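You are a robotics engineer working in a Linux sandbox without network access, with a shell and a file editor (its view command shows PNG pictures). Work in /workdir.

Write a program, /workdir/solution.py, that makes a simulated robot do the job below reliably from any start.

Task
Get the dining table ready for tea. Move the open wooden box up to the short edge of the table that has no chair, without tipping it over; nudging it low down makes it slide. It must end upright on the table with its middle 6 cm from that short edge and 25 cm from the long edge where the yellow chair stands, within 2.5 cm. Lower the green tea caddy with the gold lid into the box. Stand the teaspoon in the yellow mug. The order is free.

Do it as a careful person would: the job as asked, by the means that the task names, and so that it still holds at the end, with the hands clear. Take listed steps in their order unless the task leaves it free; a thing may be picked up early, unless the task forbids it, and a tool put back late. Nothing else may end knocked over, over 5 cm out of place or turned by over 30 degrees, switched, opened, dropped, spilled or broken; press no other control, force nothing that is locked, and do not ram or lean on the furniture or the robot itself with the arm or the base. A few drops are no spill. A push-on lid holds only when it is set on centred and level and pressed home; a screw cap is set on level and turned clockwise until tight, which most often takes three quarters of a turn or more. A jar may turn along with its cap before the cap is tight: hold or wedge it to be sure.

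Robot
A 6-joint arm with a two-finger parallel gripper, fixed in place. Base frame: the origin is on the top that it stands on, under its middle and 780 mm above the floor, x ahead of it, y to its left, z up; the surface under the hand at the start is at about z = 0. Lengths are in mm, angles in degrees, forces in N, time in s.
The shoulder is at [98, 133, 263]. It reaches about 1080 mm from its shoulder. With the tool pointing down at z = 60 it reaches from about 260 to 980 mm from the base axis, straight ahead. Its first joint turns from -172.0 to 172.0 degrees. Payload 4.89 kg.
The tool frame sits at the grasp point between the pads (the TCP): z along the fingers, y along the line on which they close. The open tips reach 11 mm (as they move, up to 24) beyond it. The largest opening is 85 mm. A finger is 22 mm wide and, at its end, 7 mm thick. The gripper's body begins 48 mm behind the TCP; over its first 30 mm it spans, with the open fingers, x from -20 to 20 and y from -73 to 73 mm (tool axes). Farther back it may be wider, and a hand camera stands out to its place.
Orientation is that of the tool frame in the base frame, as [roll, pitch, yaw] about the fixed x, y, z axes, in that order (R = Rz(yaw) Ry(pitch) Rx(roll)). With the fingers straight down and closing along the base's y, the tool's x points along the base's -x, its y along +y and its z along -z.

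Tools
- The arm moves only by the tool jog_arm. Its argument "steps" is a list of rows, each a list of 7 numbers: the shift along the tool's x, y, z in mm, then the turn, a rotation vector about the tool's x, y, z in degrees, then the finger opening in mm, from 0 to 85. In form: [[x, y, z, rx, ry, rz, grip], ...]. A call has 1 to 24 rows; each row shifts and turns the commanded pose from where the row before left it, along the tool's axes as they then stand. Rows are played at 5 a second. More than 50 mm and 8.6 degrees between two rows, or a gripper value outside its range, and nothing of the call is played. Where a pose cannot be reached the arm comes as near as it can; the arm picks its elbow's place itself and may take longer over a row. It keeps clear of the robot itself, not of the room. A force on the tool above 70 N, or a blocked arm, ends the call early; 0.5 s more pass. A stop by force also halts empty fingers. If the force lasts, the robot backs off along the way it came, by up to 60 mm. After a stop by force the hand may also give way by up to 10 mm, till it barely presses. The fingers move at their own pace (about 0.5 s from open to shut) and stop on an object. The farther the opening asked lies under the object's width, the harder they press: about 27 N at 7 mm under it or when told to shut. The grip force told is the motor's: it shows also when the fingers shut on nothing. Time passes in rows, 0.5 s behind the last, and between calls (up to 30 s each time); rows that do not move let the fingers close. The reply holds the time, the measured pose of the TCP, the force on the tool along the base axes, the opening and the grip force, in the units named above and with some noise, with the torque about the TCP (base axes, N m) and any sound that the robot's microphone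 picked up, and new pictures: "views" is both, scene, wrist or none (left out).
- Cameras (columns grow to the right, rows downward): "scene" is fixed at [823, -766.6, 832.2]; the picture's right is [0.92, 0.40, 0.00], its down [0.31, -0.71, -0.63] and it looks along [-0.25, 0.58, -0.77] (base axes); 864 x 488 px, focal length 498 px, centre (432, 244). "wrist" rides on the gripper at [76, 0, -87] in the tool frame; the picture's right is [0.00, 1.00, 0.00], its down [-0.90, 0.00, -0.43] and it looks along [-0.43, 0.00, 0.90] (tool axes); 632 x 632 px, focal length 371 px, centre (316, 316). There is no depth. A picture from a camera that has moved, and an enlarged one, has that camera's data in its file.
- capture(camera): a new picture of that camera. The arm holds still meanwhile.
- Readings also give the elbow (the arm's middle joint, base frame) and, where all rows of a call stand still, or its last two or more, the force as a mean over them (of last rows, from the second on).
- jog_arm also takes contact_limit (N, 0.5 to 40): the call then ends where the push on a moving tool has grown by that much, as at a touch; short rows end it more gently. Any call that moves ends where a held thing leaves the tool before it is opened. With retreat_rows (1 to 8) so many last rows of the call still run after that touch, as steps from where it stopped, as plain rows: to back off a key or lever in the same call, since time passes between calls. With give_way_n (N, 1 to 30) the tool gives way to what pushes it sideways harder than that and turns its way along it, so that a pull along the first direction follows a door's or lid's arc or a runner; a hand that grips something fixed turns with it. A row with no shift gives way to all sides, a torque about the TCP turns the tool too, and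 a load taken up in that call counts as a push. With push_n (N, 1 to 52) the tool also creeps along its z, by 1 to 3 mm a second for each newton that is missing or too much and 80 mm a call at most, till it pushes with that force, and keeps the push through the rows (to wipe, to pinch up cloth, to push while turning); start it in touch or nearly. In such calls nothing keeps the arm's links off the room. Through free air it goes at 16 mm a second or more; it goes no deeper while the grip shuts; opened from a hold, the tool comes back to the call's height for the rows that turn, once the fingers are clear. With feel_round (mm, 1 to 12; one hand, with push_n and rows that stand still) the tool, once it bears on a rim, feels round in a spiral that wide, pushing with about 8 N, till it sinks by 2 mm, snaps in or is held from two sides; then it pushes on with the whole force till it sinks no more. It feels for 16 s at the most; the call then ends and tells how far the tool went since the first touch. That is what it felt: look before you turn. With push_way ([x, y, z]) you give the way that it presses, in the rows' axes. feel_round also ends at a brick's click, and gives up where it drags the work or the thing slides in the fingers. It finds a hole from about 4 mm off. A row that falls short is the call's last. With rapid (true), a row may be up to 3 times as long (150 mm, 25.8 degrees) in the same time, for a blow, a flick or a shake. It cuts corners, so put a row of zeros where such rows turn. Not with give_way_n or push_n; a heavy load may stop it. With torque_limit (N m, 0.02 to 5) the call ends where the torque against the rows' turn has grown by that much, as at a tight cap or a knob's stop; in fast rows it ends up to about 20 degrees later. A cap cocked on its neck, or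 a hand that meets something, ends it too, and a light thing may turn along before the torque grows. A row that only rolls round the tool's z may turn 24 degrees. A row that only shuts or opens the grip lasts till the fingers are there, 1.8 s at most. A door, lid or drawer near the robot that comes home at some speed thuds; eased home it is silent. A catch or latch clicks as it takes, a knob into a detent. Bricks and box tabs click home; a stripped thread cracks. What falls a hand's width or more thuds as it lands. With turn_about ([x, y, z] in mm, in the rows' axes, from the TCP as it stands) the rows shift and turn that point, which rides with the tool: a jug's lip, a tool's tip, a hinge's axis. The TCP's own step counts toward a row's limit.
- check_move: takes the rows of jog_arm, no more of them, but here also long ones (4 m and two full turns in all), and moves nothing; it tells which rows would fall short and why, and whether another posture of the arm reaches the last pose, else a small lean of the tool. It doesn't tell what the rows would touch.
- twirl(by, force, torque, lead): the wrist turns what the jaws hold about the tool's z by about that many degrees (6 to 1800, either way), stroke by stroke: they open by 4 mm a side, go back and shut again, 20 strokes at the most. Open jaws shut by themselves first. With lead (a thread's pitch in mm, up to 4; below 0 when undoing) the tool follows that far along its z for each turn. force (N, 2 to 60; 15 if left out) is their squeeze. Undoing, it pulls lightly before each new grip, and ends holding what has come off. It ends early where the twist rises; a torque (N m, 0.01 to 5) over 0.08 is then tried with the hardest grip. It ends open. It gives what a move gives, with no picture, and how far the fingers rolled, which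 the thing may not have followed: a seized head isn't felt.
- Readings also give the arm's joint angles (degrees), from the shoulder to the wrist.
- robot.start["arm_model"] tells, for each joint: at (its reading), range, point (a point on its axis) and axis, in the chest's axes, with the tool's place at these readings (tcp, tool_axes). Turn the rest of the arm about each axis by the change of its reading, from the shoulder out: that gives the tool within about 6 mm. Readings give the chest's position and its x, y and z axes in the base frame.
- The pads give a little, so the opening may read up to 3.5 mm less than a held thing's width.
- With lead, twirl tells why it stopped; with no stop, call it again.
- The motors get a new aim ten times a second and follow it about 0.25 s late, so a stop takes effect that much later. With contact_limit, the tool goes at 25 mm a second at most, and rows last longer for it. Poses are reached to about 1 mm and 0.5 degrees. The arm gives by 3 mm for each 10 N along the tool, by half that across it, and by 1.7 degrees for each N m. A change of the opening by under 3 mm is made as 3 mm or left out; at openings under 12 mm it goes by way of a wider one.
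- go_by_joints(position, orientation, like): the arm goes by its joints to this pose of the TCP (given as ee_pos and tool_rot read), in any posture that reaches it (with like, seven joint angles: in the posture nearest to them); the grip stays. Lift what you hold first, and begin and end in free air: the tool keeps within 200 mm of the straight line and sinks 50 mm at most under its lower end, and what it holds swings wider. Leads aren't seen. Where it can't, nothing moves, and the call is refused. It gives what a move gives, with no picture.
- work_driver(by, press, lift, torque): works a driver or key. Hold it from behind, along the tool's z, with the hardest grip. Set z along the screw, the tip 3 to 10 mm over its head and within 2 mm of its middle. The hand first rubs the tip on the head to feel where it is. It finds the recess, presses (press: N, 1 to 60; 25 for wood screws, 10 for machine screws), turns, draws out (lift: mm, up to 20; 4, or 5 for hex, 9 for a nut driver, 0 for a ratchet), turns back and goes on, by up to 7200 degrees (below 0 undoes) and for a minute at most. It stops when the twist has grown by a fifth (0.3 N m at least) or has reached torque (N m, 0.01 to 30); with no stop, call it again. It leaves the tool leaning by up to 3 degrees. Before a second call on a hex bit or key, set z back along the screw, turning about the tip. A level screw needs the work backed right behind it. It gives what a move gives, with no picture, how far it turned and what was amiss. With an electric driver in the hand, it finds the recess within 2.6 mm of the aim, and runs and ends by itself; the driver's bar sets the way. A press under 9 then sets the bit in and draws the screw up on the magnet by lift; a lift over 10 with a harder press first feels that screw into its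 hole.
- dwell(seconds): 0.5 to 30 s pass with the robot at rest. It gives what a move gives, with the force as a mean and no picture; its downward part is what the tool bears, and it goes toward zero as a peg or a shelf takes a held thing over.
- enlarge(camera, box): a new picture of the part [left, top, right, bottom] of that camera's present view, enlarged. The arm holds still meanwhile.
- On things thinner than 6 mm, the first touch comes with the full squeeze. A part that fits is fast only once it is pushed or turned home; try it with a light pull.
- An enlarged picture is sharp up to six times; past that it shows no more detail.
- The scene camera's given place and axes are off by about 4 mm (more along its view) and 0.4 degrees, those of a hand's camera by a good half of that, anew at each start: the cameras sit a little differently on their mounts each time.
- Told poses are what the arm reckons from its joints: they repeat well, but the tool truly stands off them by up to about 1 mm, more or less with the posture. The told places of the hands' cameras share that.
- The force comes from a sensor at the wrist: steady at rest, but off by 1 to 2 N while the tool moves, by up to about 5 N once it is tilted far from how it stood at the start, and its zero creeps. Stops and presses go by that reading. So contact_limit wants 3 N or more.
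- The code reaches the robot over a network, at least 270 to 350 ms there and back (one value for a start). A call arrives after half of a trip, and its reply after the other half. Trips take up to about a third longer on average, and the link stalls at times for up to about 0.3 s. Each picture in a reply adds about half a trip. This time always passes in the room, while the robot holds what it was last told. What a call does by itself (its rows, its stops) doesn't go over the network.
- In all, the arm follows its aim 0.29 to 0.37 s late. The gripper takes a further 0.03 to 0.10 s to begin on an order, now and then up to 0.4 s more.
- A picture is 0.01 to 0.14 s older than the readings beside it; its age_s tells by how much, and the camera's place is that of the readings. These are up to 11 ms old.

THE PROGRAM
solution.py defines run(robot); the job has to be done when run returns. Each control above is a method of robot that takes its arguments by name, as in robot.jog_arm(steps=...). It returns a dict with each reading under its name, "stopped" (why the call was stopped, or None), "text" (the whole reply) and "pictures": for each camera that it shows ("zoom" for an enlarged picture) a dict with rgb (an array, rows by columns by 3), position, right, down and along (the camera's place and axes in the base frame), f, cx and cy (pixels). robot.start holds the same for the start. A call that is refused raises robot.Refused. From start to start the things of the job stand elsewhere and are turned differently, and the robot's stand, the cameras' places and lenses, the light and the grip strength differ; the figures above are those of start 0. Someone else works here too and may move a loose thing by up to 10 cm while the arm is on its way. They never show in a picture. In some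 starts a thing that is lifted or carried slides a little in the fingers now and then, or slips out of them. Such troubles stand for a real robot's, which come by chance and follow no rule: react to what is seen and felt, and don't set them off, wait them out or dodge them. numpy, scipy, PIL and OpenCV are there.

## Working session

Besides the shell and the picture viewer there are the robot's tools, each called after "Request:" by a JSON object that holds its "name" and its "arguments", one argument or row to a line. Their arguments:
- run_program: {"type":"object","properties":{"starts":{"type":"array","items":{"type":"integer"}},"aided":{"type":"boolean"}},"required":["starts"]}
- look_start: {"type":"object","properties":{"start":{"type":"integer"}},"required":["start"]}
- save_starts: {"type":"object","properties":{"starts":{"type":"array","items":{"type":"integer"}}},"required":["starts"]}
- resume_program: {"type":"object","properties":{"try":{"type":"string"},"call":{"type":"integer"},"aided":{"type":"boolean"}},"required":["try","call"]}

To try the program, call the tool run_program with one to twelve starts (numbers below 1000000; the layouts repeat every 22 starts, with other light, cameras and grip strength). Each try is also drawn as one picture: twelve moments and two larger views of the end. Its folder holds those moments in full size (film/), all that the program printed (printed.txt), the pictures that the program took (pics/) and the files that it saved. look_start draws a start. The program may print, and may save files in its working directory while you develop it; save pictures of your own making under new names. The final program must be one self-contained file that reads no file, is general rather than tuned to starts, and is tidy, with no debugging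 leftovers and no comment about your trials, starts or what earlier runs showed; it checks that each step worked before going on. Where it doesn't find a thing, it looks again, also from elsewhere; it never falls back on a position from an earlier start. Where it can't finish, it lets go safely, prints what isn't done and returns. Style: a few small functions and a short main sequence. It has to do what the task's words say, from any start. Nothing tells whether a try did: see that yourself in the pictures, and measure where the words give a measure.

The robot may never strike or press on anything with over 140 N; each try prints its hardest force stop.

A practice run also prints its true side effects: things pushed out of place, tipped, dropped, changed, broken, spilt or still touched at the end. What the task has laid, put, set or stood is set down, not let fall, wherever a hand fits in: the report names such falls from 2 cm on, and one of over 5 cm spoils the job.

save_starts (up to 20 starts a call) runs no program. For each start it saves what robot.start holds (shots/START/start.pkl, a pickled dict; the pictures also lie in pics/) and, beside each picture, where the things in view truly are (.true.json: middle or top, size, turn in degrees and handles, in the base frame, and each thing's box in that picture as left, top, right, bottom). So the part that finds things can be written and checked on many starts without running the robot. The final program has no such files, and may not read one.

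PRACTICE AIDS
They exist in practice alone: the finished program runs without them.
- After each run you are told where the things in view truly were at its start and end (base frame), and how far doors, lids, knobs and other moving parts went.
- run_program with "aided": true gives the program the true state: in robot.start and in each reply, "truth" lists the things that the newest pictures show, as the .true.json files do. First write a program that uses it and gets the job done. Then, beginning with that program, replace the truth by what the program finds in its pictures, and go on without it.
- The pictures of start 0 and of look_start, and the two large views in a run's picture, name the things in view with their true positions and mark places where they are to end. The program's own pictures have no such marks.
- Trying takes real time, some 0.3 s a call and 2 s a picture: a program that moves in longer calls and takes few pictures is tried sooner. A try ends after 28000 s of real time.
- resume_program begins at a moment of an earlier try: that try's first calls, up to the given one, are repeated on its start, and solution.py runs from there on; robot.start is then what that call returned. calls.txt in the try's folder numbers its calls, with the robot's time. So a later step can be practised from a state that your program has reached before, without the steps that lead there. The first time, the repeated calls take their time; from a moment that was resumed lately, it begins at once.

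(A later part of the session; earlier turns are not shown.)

Request:
{"name": "run_program", "arguments": {
  "starts": [6000,6001,6002,6003,6004,6005,6006,6007,6008,6009,6010,6011]
}}

```text
start 6000: the program ran to its end; ended at 208 s after 87 calls; force stops 0; side effects: none; picture: runs/055_start6000/film.png
truly, at the start (base frame, mm): wooden tea box middle [616.0, -399.0, 43.0], turned -45.0 degrees; dining table top [293.0, 4.0, 0.0], turned -46.0 degrees; green tea caddy middle [264.0, -613.0, 48.0], turned -159.0 degrees; teaspoon middle [551.0, -212.0, 6.0], turned 32.0 degrees; yellow mug middle [812.0, -133.0, 46.0], turned -45.0 degrees; green tea caddy lid middle [264.0, -612.0, 100.0], turned to -0.0 degrees (shut 0.0, open 110.0)
truly, at the end (base frame, mm): wooden tea box middle [573.0, -617.0, 43.0], turned -46.0 degrees; dining table top [293.0, 4.0, 0.0], turned -46.0 degrees; green tea caddy middle [571.0, -615.0, 54.0], turned -136.0 degrees; teaspoon middle [815.0, -122.0, 65.0], turned 123.0 degrees; yellow mug middle [812.0, -133.0, 46.0], turned -45.0 degrees; green tea caddy lid middle [571.0, -615.0, 106.0], turned to -0.0 degrees (shut 0.0, open 110.0)
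truly, parts that move: green tea caddy lid turns from 0 (shut) to 110 (open) degrees: -0 at the start, -0 to -0 on the way, -0 at the end
The table is ready for tea.

start 6001: the program ran to its end; ended at 200 s after 82 calls; force stops 0; side effects: none; picture: runs/055_start6001/film.png
truly, at the start (base frame, mm): wooden tea box middle [745.0, -408.0, 43.0], turned -45.0 degrees; dining table top [293.0, 74.0, 0.0], turned -47.0 degrees; green tea caddy middle [293.0, -566.0, 48.0], turned -118.0 degrees; teaspoon middle [512.0, -219.0, 6.0], turned 149.0 degrees; yellow mug middle [812.0, -63.0, 46.0], turned -45.0 degrees
truly, at the end (base frame, mm): wooden tea box middle [572.0, -552.0, 43.0], turned -47.0 degrees; dining table top [293.0, 74.0, 0.0], turned -47.0 degrees; green tea caddy middle [574.0, -551.0, 54.0], turned -137.0 degrees; teaspoon middle [819.0, -50.0, 66.0], turned 78.0 degrees; yellow mug middle [812.0, -63.0, 46.0], turned -45.0 degrees; green tea caddy lid middle [574.0, -550.0, 106.0], turned to -0.0 degrees (shut 0.0, open 110.0)
truly, parts that move: green tea caddy lid turns from 0 (shut) to 110 (open) degrees: -0 at the start, -0 to -0 on the way, -0 at the end
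The table is ready for tea.

start 6002: the program ran to its end; ended at 220 s after 92 calls; force stops 0; side effects: none; picture: runs/055_start6002/film.png
truly, at the start (base frame, mm): wooden tea box middle [555.0, -485.0, 43.0], turned -45.0 degrees; dining table top [364.0, 74.0, 0.0], turned -46.0 degrees; green tea caddy middle [447.0, -270.0, 48.0], turned 38.0 degrees; teaspoon middle [743.0, -284.0, 6.0], turned -142.0 degrees; yellow mug middle [883.0, -62.0, 46.0], turned -45.0 degrees; green tea caddy lid middle [448.0, -270.0, 100.0], turned to -0.0 degrees (shut 0.0, open 110.0)
truly, at the end (base frame, mm): wooden tea box middle [644.0, -552.0, 43.0], turned -46.0 degrees; green tea caddy middle [643.0, -549.0, 54.0], turned 44.0 degrees; teaspoon middle [888.0, -48.0, 66.0], turned 50.0 degrees; yellow mug middle [883.0, -62.0, 46.0], turned -45.0 degrees; green tea caddy lid middle [643.0, -549.0, 106.0], turned to -0.0 degrees (shut 0.0, open 110.0)
truly, parts that move: green tea caddy lid turns from 0 (shut) to 110 (open) degrees: -0 at the start, -0 to -0 on the way, -0 at the end
The table is ready for tea.

start 6003: the program ran to its end; ended at 205 s after 87 calls; force stops 0; side effects: none; picture: runs/055_start6003/film.png
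truly, at the start (base frame, mm): wooden tea box middle [582.0, -532.0, 43.0], turned -45.0 degrees; dining table top [293.0, 4.0, 0.0], turned -47.0 degrees; green tea caddy middle [480.0, -453.0, 48.0], turned 53.0 degrees; teaspoon middle [567.0, -343.0, 6.0], turned 114.0 degrees; yellow mug middle [812.0, -133.0, 46.0], turned -45.0 degrees; green tea caddy lid middle [481.0, -453.0, 100.0], turned to -0.0 degrees (shut 0.0, open 110.0)
truly, at the end (base frame, mm): wooden tea box middle [568.0, -615.0, 43.0], turned -47.0 degrees; dining table top [293.0, 4.0, 0.0], turned -47.0 degrees; green tea caddy middle [568.0, -611.0, 54.0], turned 43.0 degrees; teaspoon middle [815.0, -122.0, 65.0], turned 119.0 degrees; yellow mug middle [812.0, -133.0, 46.0], turned -45.0 degrees; green tea caddy lid middle [569.0, -612.0, 106.0], turned to -0.0 degrees (shut 0.0, open 110.0)
truly, parts that move: green tea caddy lid turns from 0 (shut) to 110 (open) degrees: -0 at the start, -0 to -0 on the way, -0 at the end
The table is ready for tea.

start 6004: the program ran to its end; ended at 240 s after 96 calls; force stops 0; side effects: none; picture: runs/055_start6004/film.png
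truly, at the start (base frame, mm): wooden tea box middle [517.0, -256.0, 43.0], turned -45.0 degrees; dining table top [329.0, 39.0, 0.0], turned -46.0 degrees; green tea caddy middle [395.0, -663.0, 48.0], turned -132.0 degrees; teaspoon middle [827.0, -303.0, 6.0], turned -6.0 degrees; yellow mug middle [848.0, -98.0, 46.0], turned -45.0 degrees; green tea caddy lid middle [394.0, -663.0, 100.0], turned to -0.0 degrees (shut 0.0, open 110.0)
truly, at the end (base frame, mm): wooden tea box middle [604.0, -585.0, 43.0], turned -47.0 degrees; dining table top [329.0, 39.0, 0.0], turned -46.0 degrees; green tea caddy middle [600.0, -581.0, 54.0], turned -137.0 degrees; teaspoon middle [850.0, -85.0, 63.0], turned 83.0 degrees; yellow mug middle [848.0, -98.0, 46.0], turned -45.0 degrees; green tea caddy lid middle [600.0, -581.0, 106.0], turned to -0.0 degrees (shut 0.0, open 110.0)
truly, parts that move: green tea caddy lid turns from 0 (shut) to 110 (open) degrees: -0 at the start, -0 to -0 on the way, -0 at the end
The table is ready for tea.

start 6005: the program ran to its end; ended at 277 s after 112 calls; force stops 0; side effects: none; picture: runs/055_start6005/film.png
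truly, at the start (base frame, mm): wooden tea box middle [857.0, -435.0, 43.0], turned -45.0 degrees; green tea caddy middle [362.0, -570.0, 48.0], turned -121.0 degrees; teaspoon middle [762.0, -260.0, 6.0], turned 101.0 degrees; yellow mug middle [918.0, -98.0, 46.0], turned -45.0 degrees; green tea caddy lid middle [361.0, -570.0, 100.0], turned to -0.0 degrees (shut 0.0, open 110.0)
truly, at the end (base frame, mm): wooden tea box middle [677.0, -584.0, 43.0], turned -47.0 degrees; green tea caddy middle [676.0, -586.0, 54.0], turned -137.0 degrees; teaspoon middle [923.0, -88.0, 65.0], turned 84.0 degrees; yellow mug middle [918.0, -98.0, 46.0], turned -45.0 degrees; green tea caddy lid middle [675.0, -586.0, 106.0], turned to 0.0 degrees (shut 0.0, open 110.0)
truly, parts that move: green tea caddy lid turns from 0 (shut) to 110 (open) degrees: -0 at the start, -0 to 0.9 on the way, 0 at the end
Trouble: there is no room to lower the caddy into the box.
The table is ready for tea.

start 6006: the program ran to its end; ended at 300 s after 125 calls; force stops 0; side effects: none; picture: runs/055_start6006/film.png
truly, at the start (base frame, mm): wooden tea box middle [589.0, -522.0, 43.0], turned -45.0 degrees; dining table top [329.0, 39.0, 0.0], turned -46.0 degrees; green tea caddy middle [473.0, -334.0, 48.0], turned 128.0 degrees; teaspoon middle [839.0, -362.0, 6.0], turned 162.0 degrees; yellow mug middle [848.0, -98.0, 46.0], turned -45.0 degrees; coaster middle [298.0, 19.0, 4.0], turned -45.0 degrees
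truly, at the end (base frame, mm): wooden tea box middle [606.0, -586.0, 43.0], turned -47.0 degrees; dining table top [329.0, 39.0, 0.0], turned -46.0 degrees; green tea caddy middle [606.0, -583.0, 54.0], turned -136.0 degrees; teaspoon middle [854.0, -85.0, 65.0], turned 84.0 degrees; yellow mug middle [848.0, -98.0, 46.0], turned -45.0 degrees; green tea caddy lid middle [605.0, -583.0, 106.0], turned to -0.0 degrees (shut 0.0, open 110.0)
truly, parts that move: green tea caddy lid turns from 0 (shut) to 110 (open) degrees: -0 at the start, -0 to -0 on the way, -0 at the end
Trouble: the spoon slipped out of the fingers.
The table is ready for tea.

start 6007: the program ran to its end; ended at 211 s after 91 calls; force stops 0; side effects: none; picture: runs/055_start6007/film.png
truly, at the start (base frame, mm): wooden tea box middle [589.0, -498.0, 43.0], turned -45.0 degrees; dining table top [258.0, 39.0, 0.0], turned -46.0 degrees; green tea caddy middle [308.0, -474.0, 48.0], turned 19.0 degrees; teaspoon middle [506.0, -343.0, 6.0], turned 75.0 degrees; yellow mug middle [777.0, -98.0, 46.0], turned -45.0 degrees; green tea caddy lid middle [308.0, -475.0, 100.0], turned to -0.0 degrees (shut 0.0, open 110.0)
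truly, at the end (base frame, mm): wooden tea box middle [533.0, -586.0, 43.0], turned -47.0 degrees; dining table top [258.0, 39.0, 0.0], turned -46.0 degrees; green tea caddy middle [531.0, -582.0, 54.0], turned 43.0 degrees; teaspoon middle [784.0, -86.0, 66.0], turned 84.0 degrees; yellow mug middle [777.0, -98.0, 46.0], turned -45.0 degrees; green tea caddy lid middle [531.0, -583.0, 106.0], turned to -0.0 degrees (shut 0.0, open 110.0)
truly, parts that move: green tea caddy lid turns from 0 (shut) to 110 (open) degrees: -0 at the start, -0 to -0 on the way, -0 at the end
The table is ready for tea.

start 6008: the program ran to its end; ended at 324 s after 140 calls; force stops 0; side effects: none; picture: runs/055_start6008/film.png
truly, at the start (base frame, mm): wooden tea box middle [625.0, -470.0, 43.0], turned -45.0 degrees; dining table top [293.0, 74.0, 0.0], turned -47.0 degrees; green tea caddy middle [385.0, -479.0, 48.0], turned -128.0 degrees; teaspoon middle [782.0, -315.0, 6.0], turned -173.0 degrees; yellow mug middle [812.0, -63.0, 46.0], turned -45.0 degrees; green tea caddy lid middle [384.0, -479.0, 100.0], turned to -0.0 degrees (shut 0.0, open 110.0)
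truly, at the end (base frame, mm): wooden tea box middle [573.0, -550.0, 43.0], turned -46.0 degrees; dining table top [293.0, 74.0, 0.0], turned -47.0 degrees; green tea caddy middle [573.0, -550.0, 54.0], turned -136.0 degrees; teaspoon middle [817.0, -51.0, 65.0], turned 91.0 degrees; yellow mug middle [812.0, -63.0, 46.0], turned -45.0 degrees; green tea caddy lid middle [572.0, -549.0, 106.0], turned to -0.0 degrees (shut 0.0, open 110.0)
truly, parts that move: green tea caddy lid turns from 0 (shut) to 110 (open) degrees: -0 at the start, -0 to 27.6 on the way, -0 at the end
Trouble: the caddy slipped out of the fingers.
The table is ready for tea.

start 6009: the program ran to its end; ended at 207 s after 89 calls; force stops 0; side effects: none; picture: runs/055_start6009/film.png
truly, at the start (base frame, mm): wooden tea box middle [460.0, -544.0, 43.0], turned -45.0 degrees; green tea caddy middle [301.0, -496.0, 48.0], turned -10.0 degrees; teaspoon middle [589.0, -274.0, 6.0], turned -66.0 degrees; yellow mug middle [812.0, -63.0, 46.0], turned -45.0 degrees; green tea caddy lid middle [301.0, -497.0, 100.0], turned to -0.0 degrees (shut 0.0, open 110.0)
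truly, at the end (base frame, mm): wooden tea box middle [573.0, -551.0, 43.0], turned -46.0 degrees; green tea caddy middle [573.0, -548.0, 54.0], turned 44.0 degrees; teaspoon middle [814.0, -51.0, 64.0], turned 68.0 degrees; yellow mug middle [812.0, -63.0, 46.0], turned -45.0 degrees; green tea caddy lid middle [573.0, -548.0, 106.0], turned to -0.0 degrees (shut 0.0, open 110.0)
truly, parts that move: green tea caddy lid turns from 0 (shut) to 110 (open) degrees: -0 at the start, -0 to 0.1 on the way, -0 at the end
The table is ready for tea.

start 6010: the program ran to its end; ended at 541 s after 217 calls; force stops 0; side effects: none; picture: runs/055_start6010/film.png
truly, at the start (base frame, mm): wooden tea box middle [619.0, -409.0, 43.0], turned -45.0 degrees; green tea caddy middle [360.0, -572.0, 48.0], turned -145.0 degrees; teaspoon middle [883.0, -324.0, 6.0], turned -114.0 degrees; yellow mug middle [848.0, -98.0, 46.0], turned -45.0 degrees; green tea caddy lid middle [359.0, -572.0, 100.0], turned to -0.0 degrees (shut 0.0, open 110.0)
truly, at the end (base frame, mm): wooden tea box middle [603.0, -586.0, 43.0], turned -47.0 degrees; green tea caddy middle [601.0, -586.0, 54.0], turned -137.0 degrees; teaspoon middle [851.0, -88.0, 65.0], turned 68.0 degrees; yellow mug middle [848.0, -98.0, 46.0], turned -45.0 degrees; green tea caddy lid middle [600.0, -586.0, 106.0], turned to -0.0 degrees (shut 0.0, open 110.0)
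truly, parts that move: green tea caddy lid turns from 0 (shut) to 110 (open) degrees: -0 at the start, -0 to 67.8 on the way, -0 at the end
Trouble: the caddy has slid in the fingers.
Trouble: the caddy has slid in the fingers.
Trouble: the caddy has slid in the fingers.
The table is ready for tea.

start 6011: the program ran to its end; ended at 214 s after 87 calls; force stops 0; side effects: none; picture: runs/055_start6011/film.png
truly, at the start (base frame, mm): wooden tea box middle [503.0, -295.0, 43.0], turned -45.0 degrees; green tea caddy middle [416.0, -566.0, 48.0], turned 75.0 degrees; teaspoon middle [762.0, -290.0, 6.0], turned 144.0 degrees; yellow mug middle [848.0, -27.0, 46.0], turned -45.0 degrees; green tea caddy lid middle [416.0, -566.0, 100.0], turned to -0.0 degrees (shut 0.0, open 110.0)
truly, at the end (base frame, mm): wooden tea box middle [608.0, -514.0, 43.0], turned -46.0 degrees; green tea caddy middle [609.0, -509.0, 54.0], turned 44.0 degrees; teaspoon middle [852.0, -13.0, 66.0], turned 51.0 degrees; yellow mug middle [848.0, -27.0, 46.0], turned -45.0 degrees; green tea caddy lid middle [610.0, -510.0, 106.0], turned to -0.0 degrees (shut 0.0, open 110.0)
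truly, parts that move: green tea caddy lid turns from 0 (shut) to 110 (open) degrees: -0 at the start, -0 to -0 on the way, -0 at the end
The table is ready for tea.
```

Request:
{"name": "run_program", "arguments": {
  "starts": [6012,6013,6014,6015,6016,6017,6018,6019,6020,6021,412345,876543]
}}

```text
start 6012: the program ran to its end; ended at 216 s after 87 calls; force stops 0; side effects: none; picture: runs/056_start6012/film.png
truly, at the start (base frame, mm): wooden tea box middle [493.0, -579.0, 43.0], turned -45.0 degrees; dining table top [364.0, 4.0, 0.0], turned -46.0 degrees; green tea caddy middle [311.0, -589.0, 48.0], turned 150.0 degrees; teaspoon middle [729.0, -425.0, 6.0], turned 94.0 degrees; yellow mug middle [883.0, -133.0, 46.0], turned -45.0 degrees; coaster middle [333.0, -16.0, 4.0], turned -45.0 degrees
truly, at the end (base frame, mm): wooden tea box middle [639.0, -615.0, 43.0], turned -46.0 degrees; dining table top [364.0, 4.0, 0.0], turned -46.0 degrees; green tea caddy middle [636.0, -612.0, 54.0], turned -136.0 degrees; teaspoon middle [884.0, -121.0, 64.0], turned 98.0 degrees; yellow mug middle [883.0, -133.0, 46.0], turned -45.0 degrees; green tea caddy lid middle [636.0, -611.0, 106.0], turned to -0.0 degrees (shut 0.0, open 110.0)
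truly, parts that move: green tea caddy lid turns from 0 (shut) to 110 (open) degrees: -0 at the start, -0 to -0 on the way, -0 at the end
The table is ready for tea.

start 6013: the program ran to its end; ended at 212 s after 88 calls; force stops 0; side effects: none; picture: runs/056_start6013/film.png
truly, at the start (base frame, mm): wooden tea box middle [644.0, -526.0, 43.0], turned -45.0 degrees; green tea caddy middle [343.0, -549.0, 48.0], turned -86.0 degrees; teaspoon middle [733.0, -288.0, 6.0], turned -17.0 degrees; yellow mug middle [848.0, -98.0, 46.0], turned -45.0 degrees; green tea caddy lid middle [343.0, -550.0, 100.0], turned to -0.0 degrees (shut 0.0, open 110.0)
truly, at the end (base frame, mm): wooden tea box middle [606.0, -585.0, 43.0], turned -46.0 degrees; green tea caddy middle [606.0, -584.0, 54.0], turned -136.0 degrees; teaspoon middle [853.0, -88.0, 65.0], turned 79.0 degrees; yellow mug middle [848.0, -98.0, 46.0], turned -45.0 degrees; green tea caddy lid middle [605.0, -584.0, 106.0], turned to -0.0 degrees (shut 0.0, open 110.0)
truly, parts that move: green tea caddy lid turns from 0 (shut) to 110 (open) degrees: -0 at the start, -0 to -0 on the way, -0 at the end
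The table is ready for tea.

start 6014: the program ran to its end; ended at 219 s after 88 calls; force stops 0; side effects: none; picture: runs/056_start6014/film.png
truly, at the start (base frame, mm): wooden tea box middle [651.0, -325.0, 43.0], turned -45.0 degrees; dining table top [293.0, 74.0, 0.0], turned -47.0 degrees; green tea caddy middle [382.0, -376.0, 48.0], turned -102.0 degrees; teaspoon middle [962.0, -139.0, 6.0], turned -41.0 degrees; yellow mug middle [812.0, -63.0, 46.0], turned -45.0 degrees; coaster middle [262.0, 54.0, 4.0], turned -45.0 degrees
truly, at the end (base frame, mm): wooden tea box middle [570.0, -552.0, 43.0], turned -46.0 degrees; dining table top [293.0, 74.0, 0.0], turned -47.0 degrees; green tea caddy middle [567.0, -550.0, 54.0], turned -136.0 degrees; teaspoon middle [819.0, -51.0, 66.0], turned 85.0 degrees; yellow mug middle [812.0, -63.0, 46.0], turned -45.0 degrees; green tea caddy lid middle [566.0, -550.0, 106.0], turned to -0.0 degrees (shut 0.0, open 110.0)
truly, parts that move: green tea caddy lid turns from 0 (shut) to 110 (open) degrees: -0 at the start, -0 to -0 on the way, -0 at the end
The table is ready for tea.

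start 6015: the program ran to its end; ended at 181 s after 78 calls; force stops 0; side effects: none; picture: runs/056_start6015/film.png
truly, at the start (base frame, mm): wooden tea box middle [524.0, -431.0, 43.0], turned -45.0 degrees; dining table top [364.0, 74.0, 0.0], turned -47.0 degrees; green tea caddy middle [394.0, -541.0, 48.0], turned -121.0 degrees; teaspoon middle [584.0, -164.0, 6.0], turned 20.0 degrees; yellow mug middle [883.0, -63.0, 46.0], turned -45.0 degrees; green tea caddy lid middle [393.0, -541.0, 100.0], turned to -0.0 degrees (shut 0.0, open 110.0)
truly, at the end (base frame, mm): wooden tea box middle [641.0, -552.0, 43.0], turned -47.0 degrees; dining table top [364.0, 74.0, 0.0], turned -47.0 degrees; green tea caddy middle [640.0, -551.0, 54.0], turned -137.0 degrees; teaspoon middle [888.0, -50.0, 65.0], turned 79.0 degrees; yellow mug middle [883.0, -63.0, 46.0], turned -45.0 degrees; green tea caddy lid middle [639.0, -550.0, 106.0], turned to -0.0 degrees (shut 0.0, open 110.0)
truly, parts that move: green tea caddy lid turns from 0 (shut) to 110 (open) degrees: -0 at the start, -0 to -0 on the way, -0 at the end
The table is ready for tea.

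start 6016: the program ran to its end; ended at 449 s after 192 calls; force stops 0; side effects: none; picture: runs/056_start6016/film.png
truly, at the start (base frame, mm): wooden tea box middle [687.0, -481.0, 43.0], turned -45.0 degrees; dining table top [329.0, 39.0, 0.0], turned -46.0 degrees; green tea caddy middle [306.0, -540.0, 48.0], turned 70.0 degrees; teaspoon middle [701.0, -275.0, 6.0], turned 103.0 degrees; yellow mug middle [848.0, -98.0, 46.0], turned -45.0 degrees; green tea caddy lid middle [306.0, -540.0, 100.0], turned to -0.0 degrees (shut 0.0, open 110.0)
truly, at the end (base frame, mm): wooden tea box middle [604.0, -583.0, 43.0], turned -47.0 degrees; dining table top [329.0, 39.0, 0.0], turned -46.0 degrees; green tea caddy middle [602.0, -581.0, 54.0], turned 43.0 degrees; teaspoon middle [852.0, -84.0, 64.0], turned 84.0 degrees; yellow mug middle [848.0, -98.0, 46.0], turned -45.0 degrees; green tea caddy lid middle [603.0, -581.0, 106.0], turned to -0.0 degrees (shut 0.0, open 110.0)
truly, parts that move: green tea caddy lid turns from 0 (shut) to 110 (open) degrees: -0 at the start, -0 to -0 on the way, -0 at the end
Trouble: the spoon slipped out of the fingers.
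Trouble: the spoon slipped out of the fingers.
Trouble: the caddy slipped out of the fingers.
The table is ready for tea.

start 6017: the program ran to its end; ended at 304 s after 116 calls; force stops 0; side effects: none; picture: runs/056_start6017/film.png
truly, at the start (base frame, mm): wooden tea box middle [649.0, -273.0, 43.0], turned -45.0 degrees; dining table top [364.0, 74.0, 0.0], turned -47.0 degrees; green tea caddy middle [456.0, -292.0, 48.0], turned 116.0 degrees; teaspoon middle [793.0, -385.0, 6.0], turned -127.0 degrees; yellow mug middle [883.0, -63.0, 46.0], turned -45.0 degrees; green tea caddy lid middle [457.0, -292.0, 100.0], turned to -0.0 degrees (shut 0.0, open 110.0)
truly, at the end (base frame, mm): wooden tea box middle [646.0, -555.0, 43.0], turned -46.0 degrees; dining table top [364.0, 74.0, 0.0], turned -47.0 degrees; green tea caddy middle [644.0, -551.0, 54.0], turned 43.0 degrees; teaspoon middle [886.0, -49.0, 66.0], turned 45.0 degrees; yellow mug middle [883.0, -63.0, 46.0], turned -45.0 degrees; green tea caddy lid middle [644.0, -552.0, 106.0], turned to -0.0 degrees (shut 0.0, open 110.0)
truly, parts that move: green tea caddy lid turns from 0 (shut) to 110 (open) degrees: -0 at the start, -0 to -0 on the way, -0 at the end
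The table is ready for tea.

start 6018: the program ran to its end; ended at 212 s after 89 calls; force stops 0; side effects: none; picture: runs/056_start6018/film.png
truly, at the start (base frame, mm): wooden tea box middle [697.0, -374.0, 43.0], turned -45.0 degrees; dining table top [329.0, 110.0, 0.0], turned -46.0 degrees; green tea caddy middle [393.0, -230.0, 48.0], turned -32.0 degrees; teaspoon middle [927.0, -167.0, 6.0], turned -102.0 degrees; yellow mug middle [848.0, -27.0, 46.0], turned -45.0 degrees; green tea caddy lid middle [392.0, -230.0, 100.0], turned to -0.0 degrees (shut 0.0, open 110.0); coaster middle [298.0, 90.0, 4.0], turned -45.0 degrees
truly, at the end (base frame, mm): wooden tea box middle [607.0, -516.0, 43.0], turned -47.0 degrees; dining table top [329.0, 110.0, 0.0], turned -46.0 degrees; green tea caddy middle [608.0, -512.0, 54.0], turned 43.0 degrees; teaspoon middle [842.0, -14.0, 59.0], turned 86.0 degrees; yellow mug middle [848.0, -27.0, 46.0], turned -45.0 degrees; green tea caddy lid middle [609.0, -512.0, 106.0], turned to -0.0 degrees (shut 0.0, open 110.0)
truly, parts that move: green tea caddy lid turns from 0 (shut) to 110 (open) degrees: -0 at the start, -0 to -0 on the way, -0 at the end
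The table is ready for tea.

start 6019: the program ran to its end; ended at 749 s after 300 calls; force stops 0; side effects: none; picture: runs/056_start6019/film.png
truly, at the start (base frame, mm): wooden tea box middle [534.0, -590.0, 43.0], turned -45.0 degrees; dining table top [364.0, 74.0, 0.0], turned -46.0 degrees; green tea caddy middle [432.0, -499.0, 48.0], turned 124.0 degrees; teaspoon middle [645.0, -191.0, 6.0], turned 177.0 degrees; yellow mug middle [883.0, -62.0, 46.0], turned -45.0 degrees; green tea caddy lid middle [432.0, -499.0, 100.0], turned to -0.0 degrees (shut 0.0, open 110.0)
truly, at the end (base frame, mm): wooden tea box middle [638.0, -549.0, 43.0], turned -47.0 degrees; dining table top [364.0, 74.0, 0.0], turned -46.0 degrees; green tea caddy middle [636.0, -549.0, 54.0], turned -137.0 degrees; teaspoon middle [832.0, -100.0, 4.0], turned 49.0 degrees; yellow mug middle [883.0, -62.0, 46.0], turned -45.0 degrees; green tea caddy lid middle [636.0, -548.0, 106.0], turned to -0.0 degrees (shut 0.0, open 110.0)
truly, parts that move: green tea caddy lid turns from 0 (shut) to 110 (open) degrees: -0 at the start, -0 to -0 on the way, -0 at the end
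Trouble: the spoon slipped out of the fingers.
Trouble: there is no room to pinch the spoon.
Trouble: there is no room to pinch the spoon.
Trouble: the caddy slipped out of the fingers.
Trouble: there is no room to pinch the spoon.
Trouble: there is no room to pinch the spoon.
Trouble: there is no room to pinch the spoon.
Trouble: there is no room to pinch the spoon.
Trouble: there is no room to pinch the spoon.
Trouble: there is no room to pinch the spoon.
Not done: stand the teaspoon in the mug

start 6020: the program ran to its end; ended at 212 s after 87 calls; force stops 0; side effects: none; picture: runs/056_start6020/film.png
truly, at the start (base frame, mm): wooden tea box middle [536.0, -387.0, 43.0], turned -45.0 degrees; dining table top [364.0, 4.0, 0.0], turned -47.0 degrees; green tea caddy middle [490.0, -712.0, 48.0], turned -88.0 degrees; teaspoon middle [638.0, -122.0, 6.0], turned 59.0 degrees; yellow mug middle [883.0, -133.0, 46.0], turned -45.0 degrees; green tea caddy lid middle [489.0, -712.0, 100.0], turned to -0.0 degrees (shut 0.0, open 110.0)
truly, at the end (base frame, mm): wooden tea box middle [639.0, -621.0, 43.0], turned -47.0 degrees; dining table top [364.0, 4.0, 0.0], turned -47.0 degrees; green tea caddy middle [640.0, -618.0, 54.0], turned -137.0 degrees; teaspoon middle [888.0, -120.0, 65.0], turned 86.0 degrees; yellow mug middle [883.0, -133.0, 46.0], turned -45.0 degrees; green tea caddy lid middle [639.0, -618.0, 106.0], turned to -0.0 degrees (shut 0.0, open 110.0)
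truly, parts that move: green tea caddy lid turns from 0 (shut) to 110 (open) degrees: -0 at the start, -0 to -0 on the way, -0 at the end
The table is ready for tea.

start 6021: the program ran to its end; ended at 649 s after 258 calls; force stops 0; side effects: none; picture: runs/056_start6021/film.png
truly, at the start (base frame, mm): wooden tea box middle [539.0, -153.0, 43.0], turned -45.0 degrees; dining table top [329.0, 110.0, 0.0], turned -47.0 degrees; green tea caddy middle [291.0, -472.0, 48.0], turned -76.0 degrees; teaspoon middle [853.0, -306.0, 6.0], turned -49.0 degrees; yellow mug middle [848.0, -27.0, 46.0], turned -45.0 degrees; green tea caddy lid middle [291.0, -473.0, 100.0], turned to -0.0 degrees (shut 0.0, open 110.0)
truly, at the end (base frame, mm): wooden tea box middle [605.0, -518.0, 43.0], turned -47.0 degrees; dining table top [329.0, 110.0, 0.0], turned -47.0 degrees; green tea caddy middle [604.0, -514.0, 54.0], turned -137.0 degrees; teaspoon middle [843.0, -13.0, 59.0], turned -95.0 degrees; yellow mug middle [848.0, -27.0, 46.0], turned -45.0 degrees; green tea caddy lid middle [604.0, -513.0, 106.0], turned to -0.0 degrees (shut 0.0, open 110.0)
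truly, parts that move: green tea caddy lid turns from 0 (shut) to 110 (open) degrees: -0 at the start, -0 to 0.5 on the way, -0 at the end
Trouble: the spoon slipped out of the fingers.
Trouble: the spoon slipped out of the fingers.
Trouble: the spoon slipped out of the fingers.
Trouble: the caddy slipped out of the fingers.
Trouble: there is no room to take the fallen caddy.
The table is ready for tea.

start 412345: the program ran to its end; ended at 255 s after 103 calls; force stops 0; side effects: none; picture: runs/056_start412345/film.png
truly, at the start (base frame, mm): wooden tea box middle [857.0, -435.0, 43.0], turned -45.0 degrees; dining table top [399.0, 39.0, 0.0], turned -46.0 degrees; green tea caddy middle [362.0, -570.0, 48.0], turned -121.0 degrees; teaspoon middle [762.0, -260.0, 6.0], turned 101.0 degrees; yellow mug middle [918.0, -98.0, 46.0], turned -45.0 degrees; coaster middle [368.0, 19.0, 4.0], turned -45.0 degrees
truly, at the end (base frame, mm): wooden tea box middle [679.0, -584.0, 43.0], turned -47.0 degrees; dining table top [399.0, 39.0, 0.0], turned -46.0 degrees; green tea caddy middle [678.0, -582.0, 54.0], turned -137.0 degrees; teaspoon middle [922.0, -85.0, 64.0], turned 91.0 degrees; yellow mug middle [918.0, -98.0, 46.0], turned -45.0 degrees; green tea caddy lid middle [678.0, -582.0, 106.0], turned to -0.0 degrees (shut 0.0, open 110.0)
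truly, parts that move: green tea caddy lid turns from 0 (shut) to 110 (open) degrees: -0 at the start, -0 to -0 on the way, -0 at the end
Trouble: there is no room to lower the caddy into the box.
The table is ready for tea.

start 876543: the program ran to its end; ended at 209 s after 91 calls; force stops 0; side effects: none; picture: runs/056_start876543/film.png
truly, at the start (base frame, mm): wooden tea box middle [582.0, -532.0, 43.0], turned -45.0 degrees; dining table top [293.0, 4.0, 0.0], turned -46.0 degrees; green tea caddy middle [480.0, -453.0, 48.0], turned 53.0 degrees; teaspoon middle [567.0, -343.0, 6.0], turned 115.0 degrees; yellow mug middle [812.0, -133.0, 46.0], turned -45.0 degrees
truly, at the end (base frame, mm): wooden tea box middle [570.0, -620.0, 43.0], turned -46.0 degrees; dining table top [293.0, 4.0, 0.0], turned -46.0 degrees; green tea caddy middle [568.0, -619.0, 54.0], turned 43.0 degrees; teaspoon middle [816.0, -123.0, 64.0], turned 84.0 degrees; yellow mug middle [812.0, -133.0, 46.0], turned -45.0 degrees; green tea caddy lid middle [569.0, -619.0, 106.0], turned to -0.0 degrees (shut 0.0, open 110.0)
truly, parts that move: green tea caddy lid turns from 0 (shut) to 110 (open) degrees: -0 at the start, -0 to -0 on the way, -0 at the end
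The table is ready for tea.
```

```bash
cd /workdir && ls && cmp solution.py final_v4.py && echo same && ls runs/056_start6019 && cat runs/056_start6019/printed.txt | head -50 && cat runs/056_start6019/calls.txt | cut -c1-160 | tail -80
```

```text
build.sh
dev
final_v1.py
final_v2.py
final_v3.py
final_v4.py
mont.py
old
pics
runs
shots
solution.py
start0
t1.py
t2.py
t3.py
same
calls.txt
film
film.png
pics
printed.txt
solution.py
Trouble: the spoon slipped out of the fingers.
Trouble: there is no room to pinch the spoon.
Trouble: there is no room to pinch the spoon.
Trouble: the caddy slipped out of the fingers.
Trouble: there is no room to pinch the spoon.
Trouble: there is no room to pinch the spoon.
Trouble: there is no room to pinch the spoon.
Trouble: there is no room to pinch the spoon.
Trouble: there is no room to pinch the spoon.
Trouble: there is no room to pinch the spoon.
Not done: stand the teaspoon in the mug
221 550.1 s jog_arm
222 550.4 s capture
223 555.4 s jog_arm
224 555.7 s capture
225 558.2 s jog_arm
226 559.9 s jog_arm
227 565.4 s jog_arm
228 565.8 s capture
229 572.0 s jog_arm
230 573.4 s jog_arm
231 578.7 s jog_arm
232 579.0 s capture
233 582.2 s jog_arm
234 585.8 s jog_arm
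235 587.5 s jog_arm
236 591.0 s jog_arm
237 591.3 s capture
238 593.5 s jog_arm
239 595.1 s jog_arm
240 596.5 s jog_arm
241 598.1 s jog_arm
242 603.9 s jog_arm
243 605.1 s jog_arm
244 605.4 s capture
245 608.8 s jog_arm
246 609.1 s capture
247 612.5 s jog_arm
248 612.8 s capture
249 616.2 s jog_arm
250 616.6 s capture
251 620.0 s jog_arm
252 620.3 s capture
253 634.1 s jog_arm
254 636.1 s jog_arm
255 636.5 s capture
256 639.0 s jog_arm
257 639.4 s capture
258 644.5 s jog_arm
259 644.8 s capture
260 648.4 s jog_arm
261 648.7 s capture
262 653.6 s jog_arm
263 654.0 s capture
264 656.5 s jog_arm
265 658.1 s jog_arm
266 663.6 s jog_arm
267 664.0 s capture
268 670.2 s jog_arm
269 671.6 s jog_arm
270 676.9 s jog_arm
271 677.2 s capture
272 680.5 s jog_arm
273 684.1 s jog_arm
274 685.9 s jog_arm
275 689.3 s jog_arm
276 689.7 s capture
277 691.8 s jog_arm
278 693.4 s jog_arm
279 694.9 s jog_arm
280 696.7 s jog_arm
281 702.5 s jog_arm
282 703.7 s jog_arm
283 704.0 s capture
284 707.4 s jog_arm
285 707.7 s capture
286 711.1 s jog_arm
287 711.4 s capture
288 714.8 s jog_arm
289 715.3 s capture
290 718.7 s jog_arm
291 719.0 s capture
292 733.1 s jog_arm
293 736.0 s jog_arm
294 736.4 s capture
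295 738.8 s jog_arm
296 739.2 s capture
297 744.2 s jog_arm
298 744.6 s capture
299 748.7 s jog_arm
300 749.0 s capture
```

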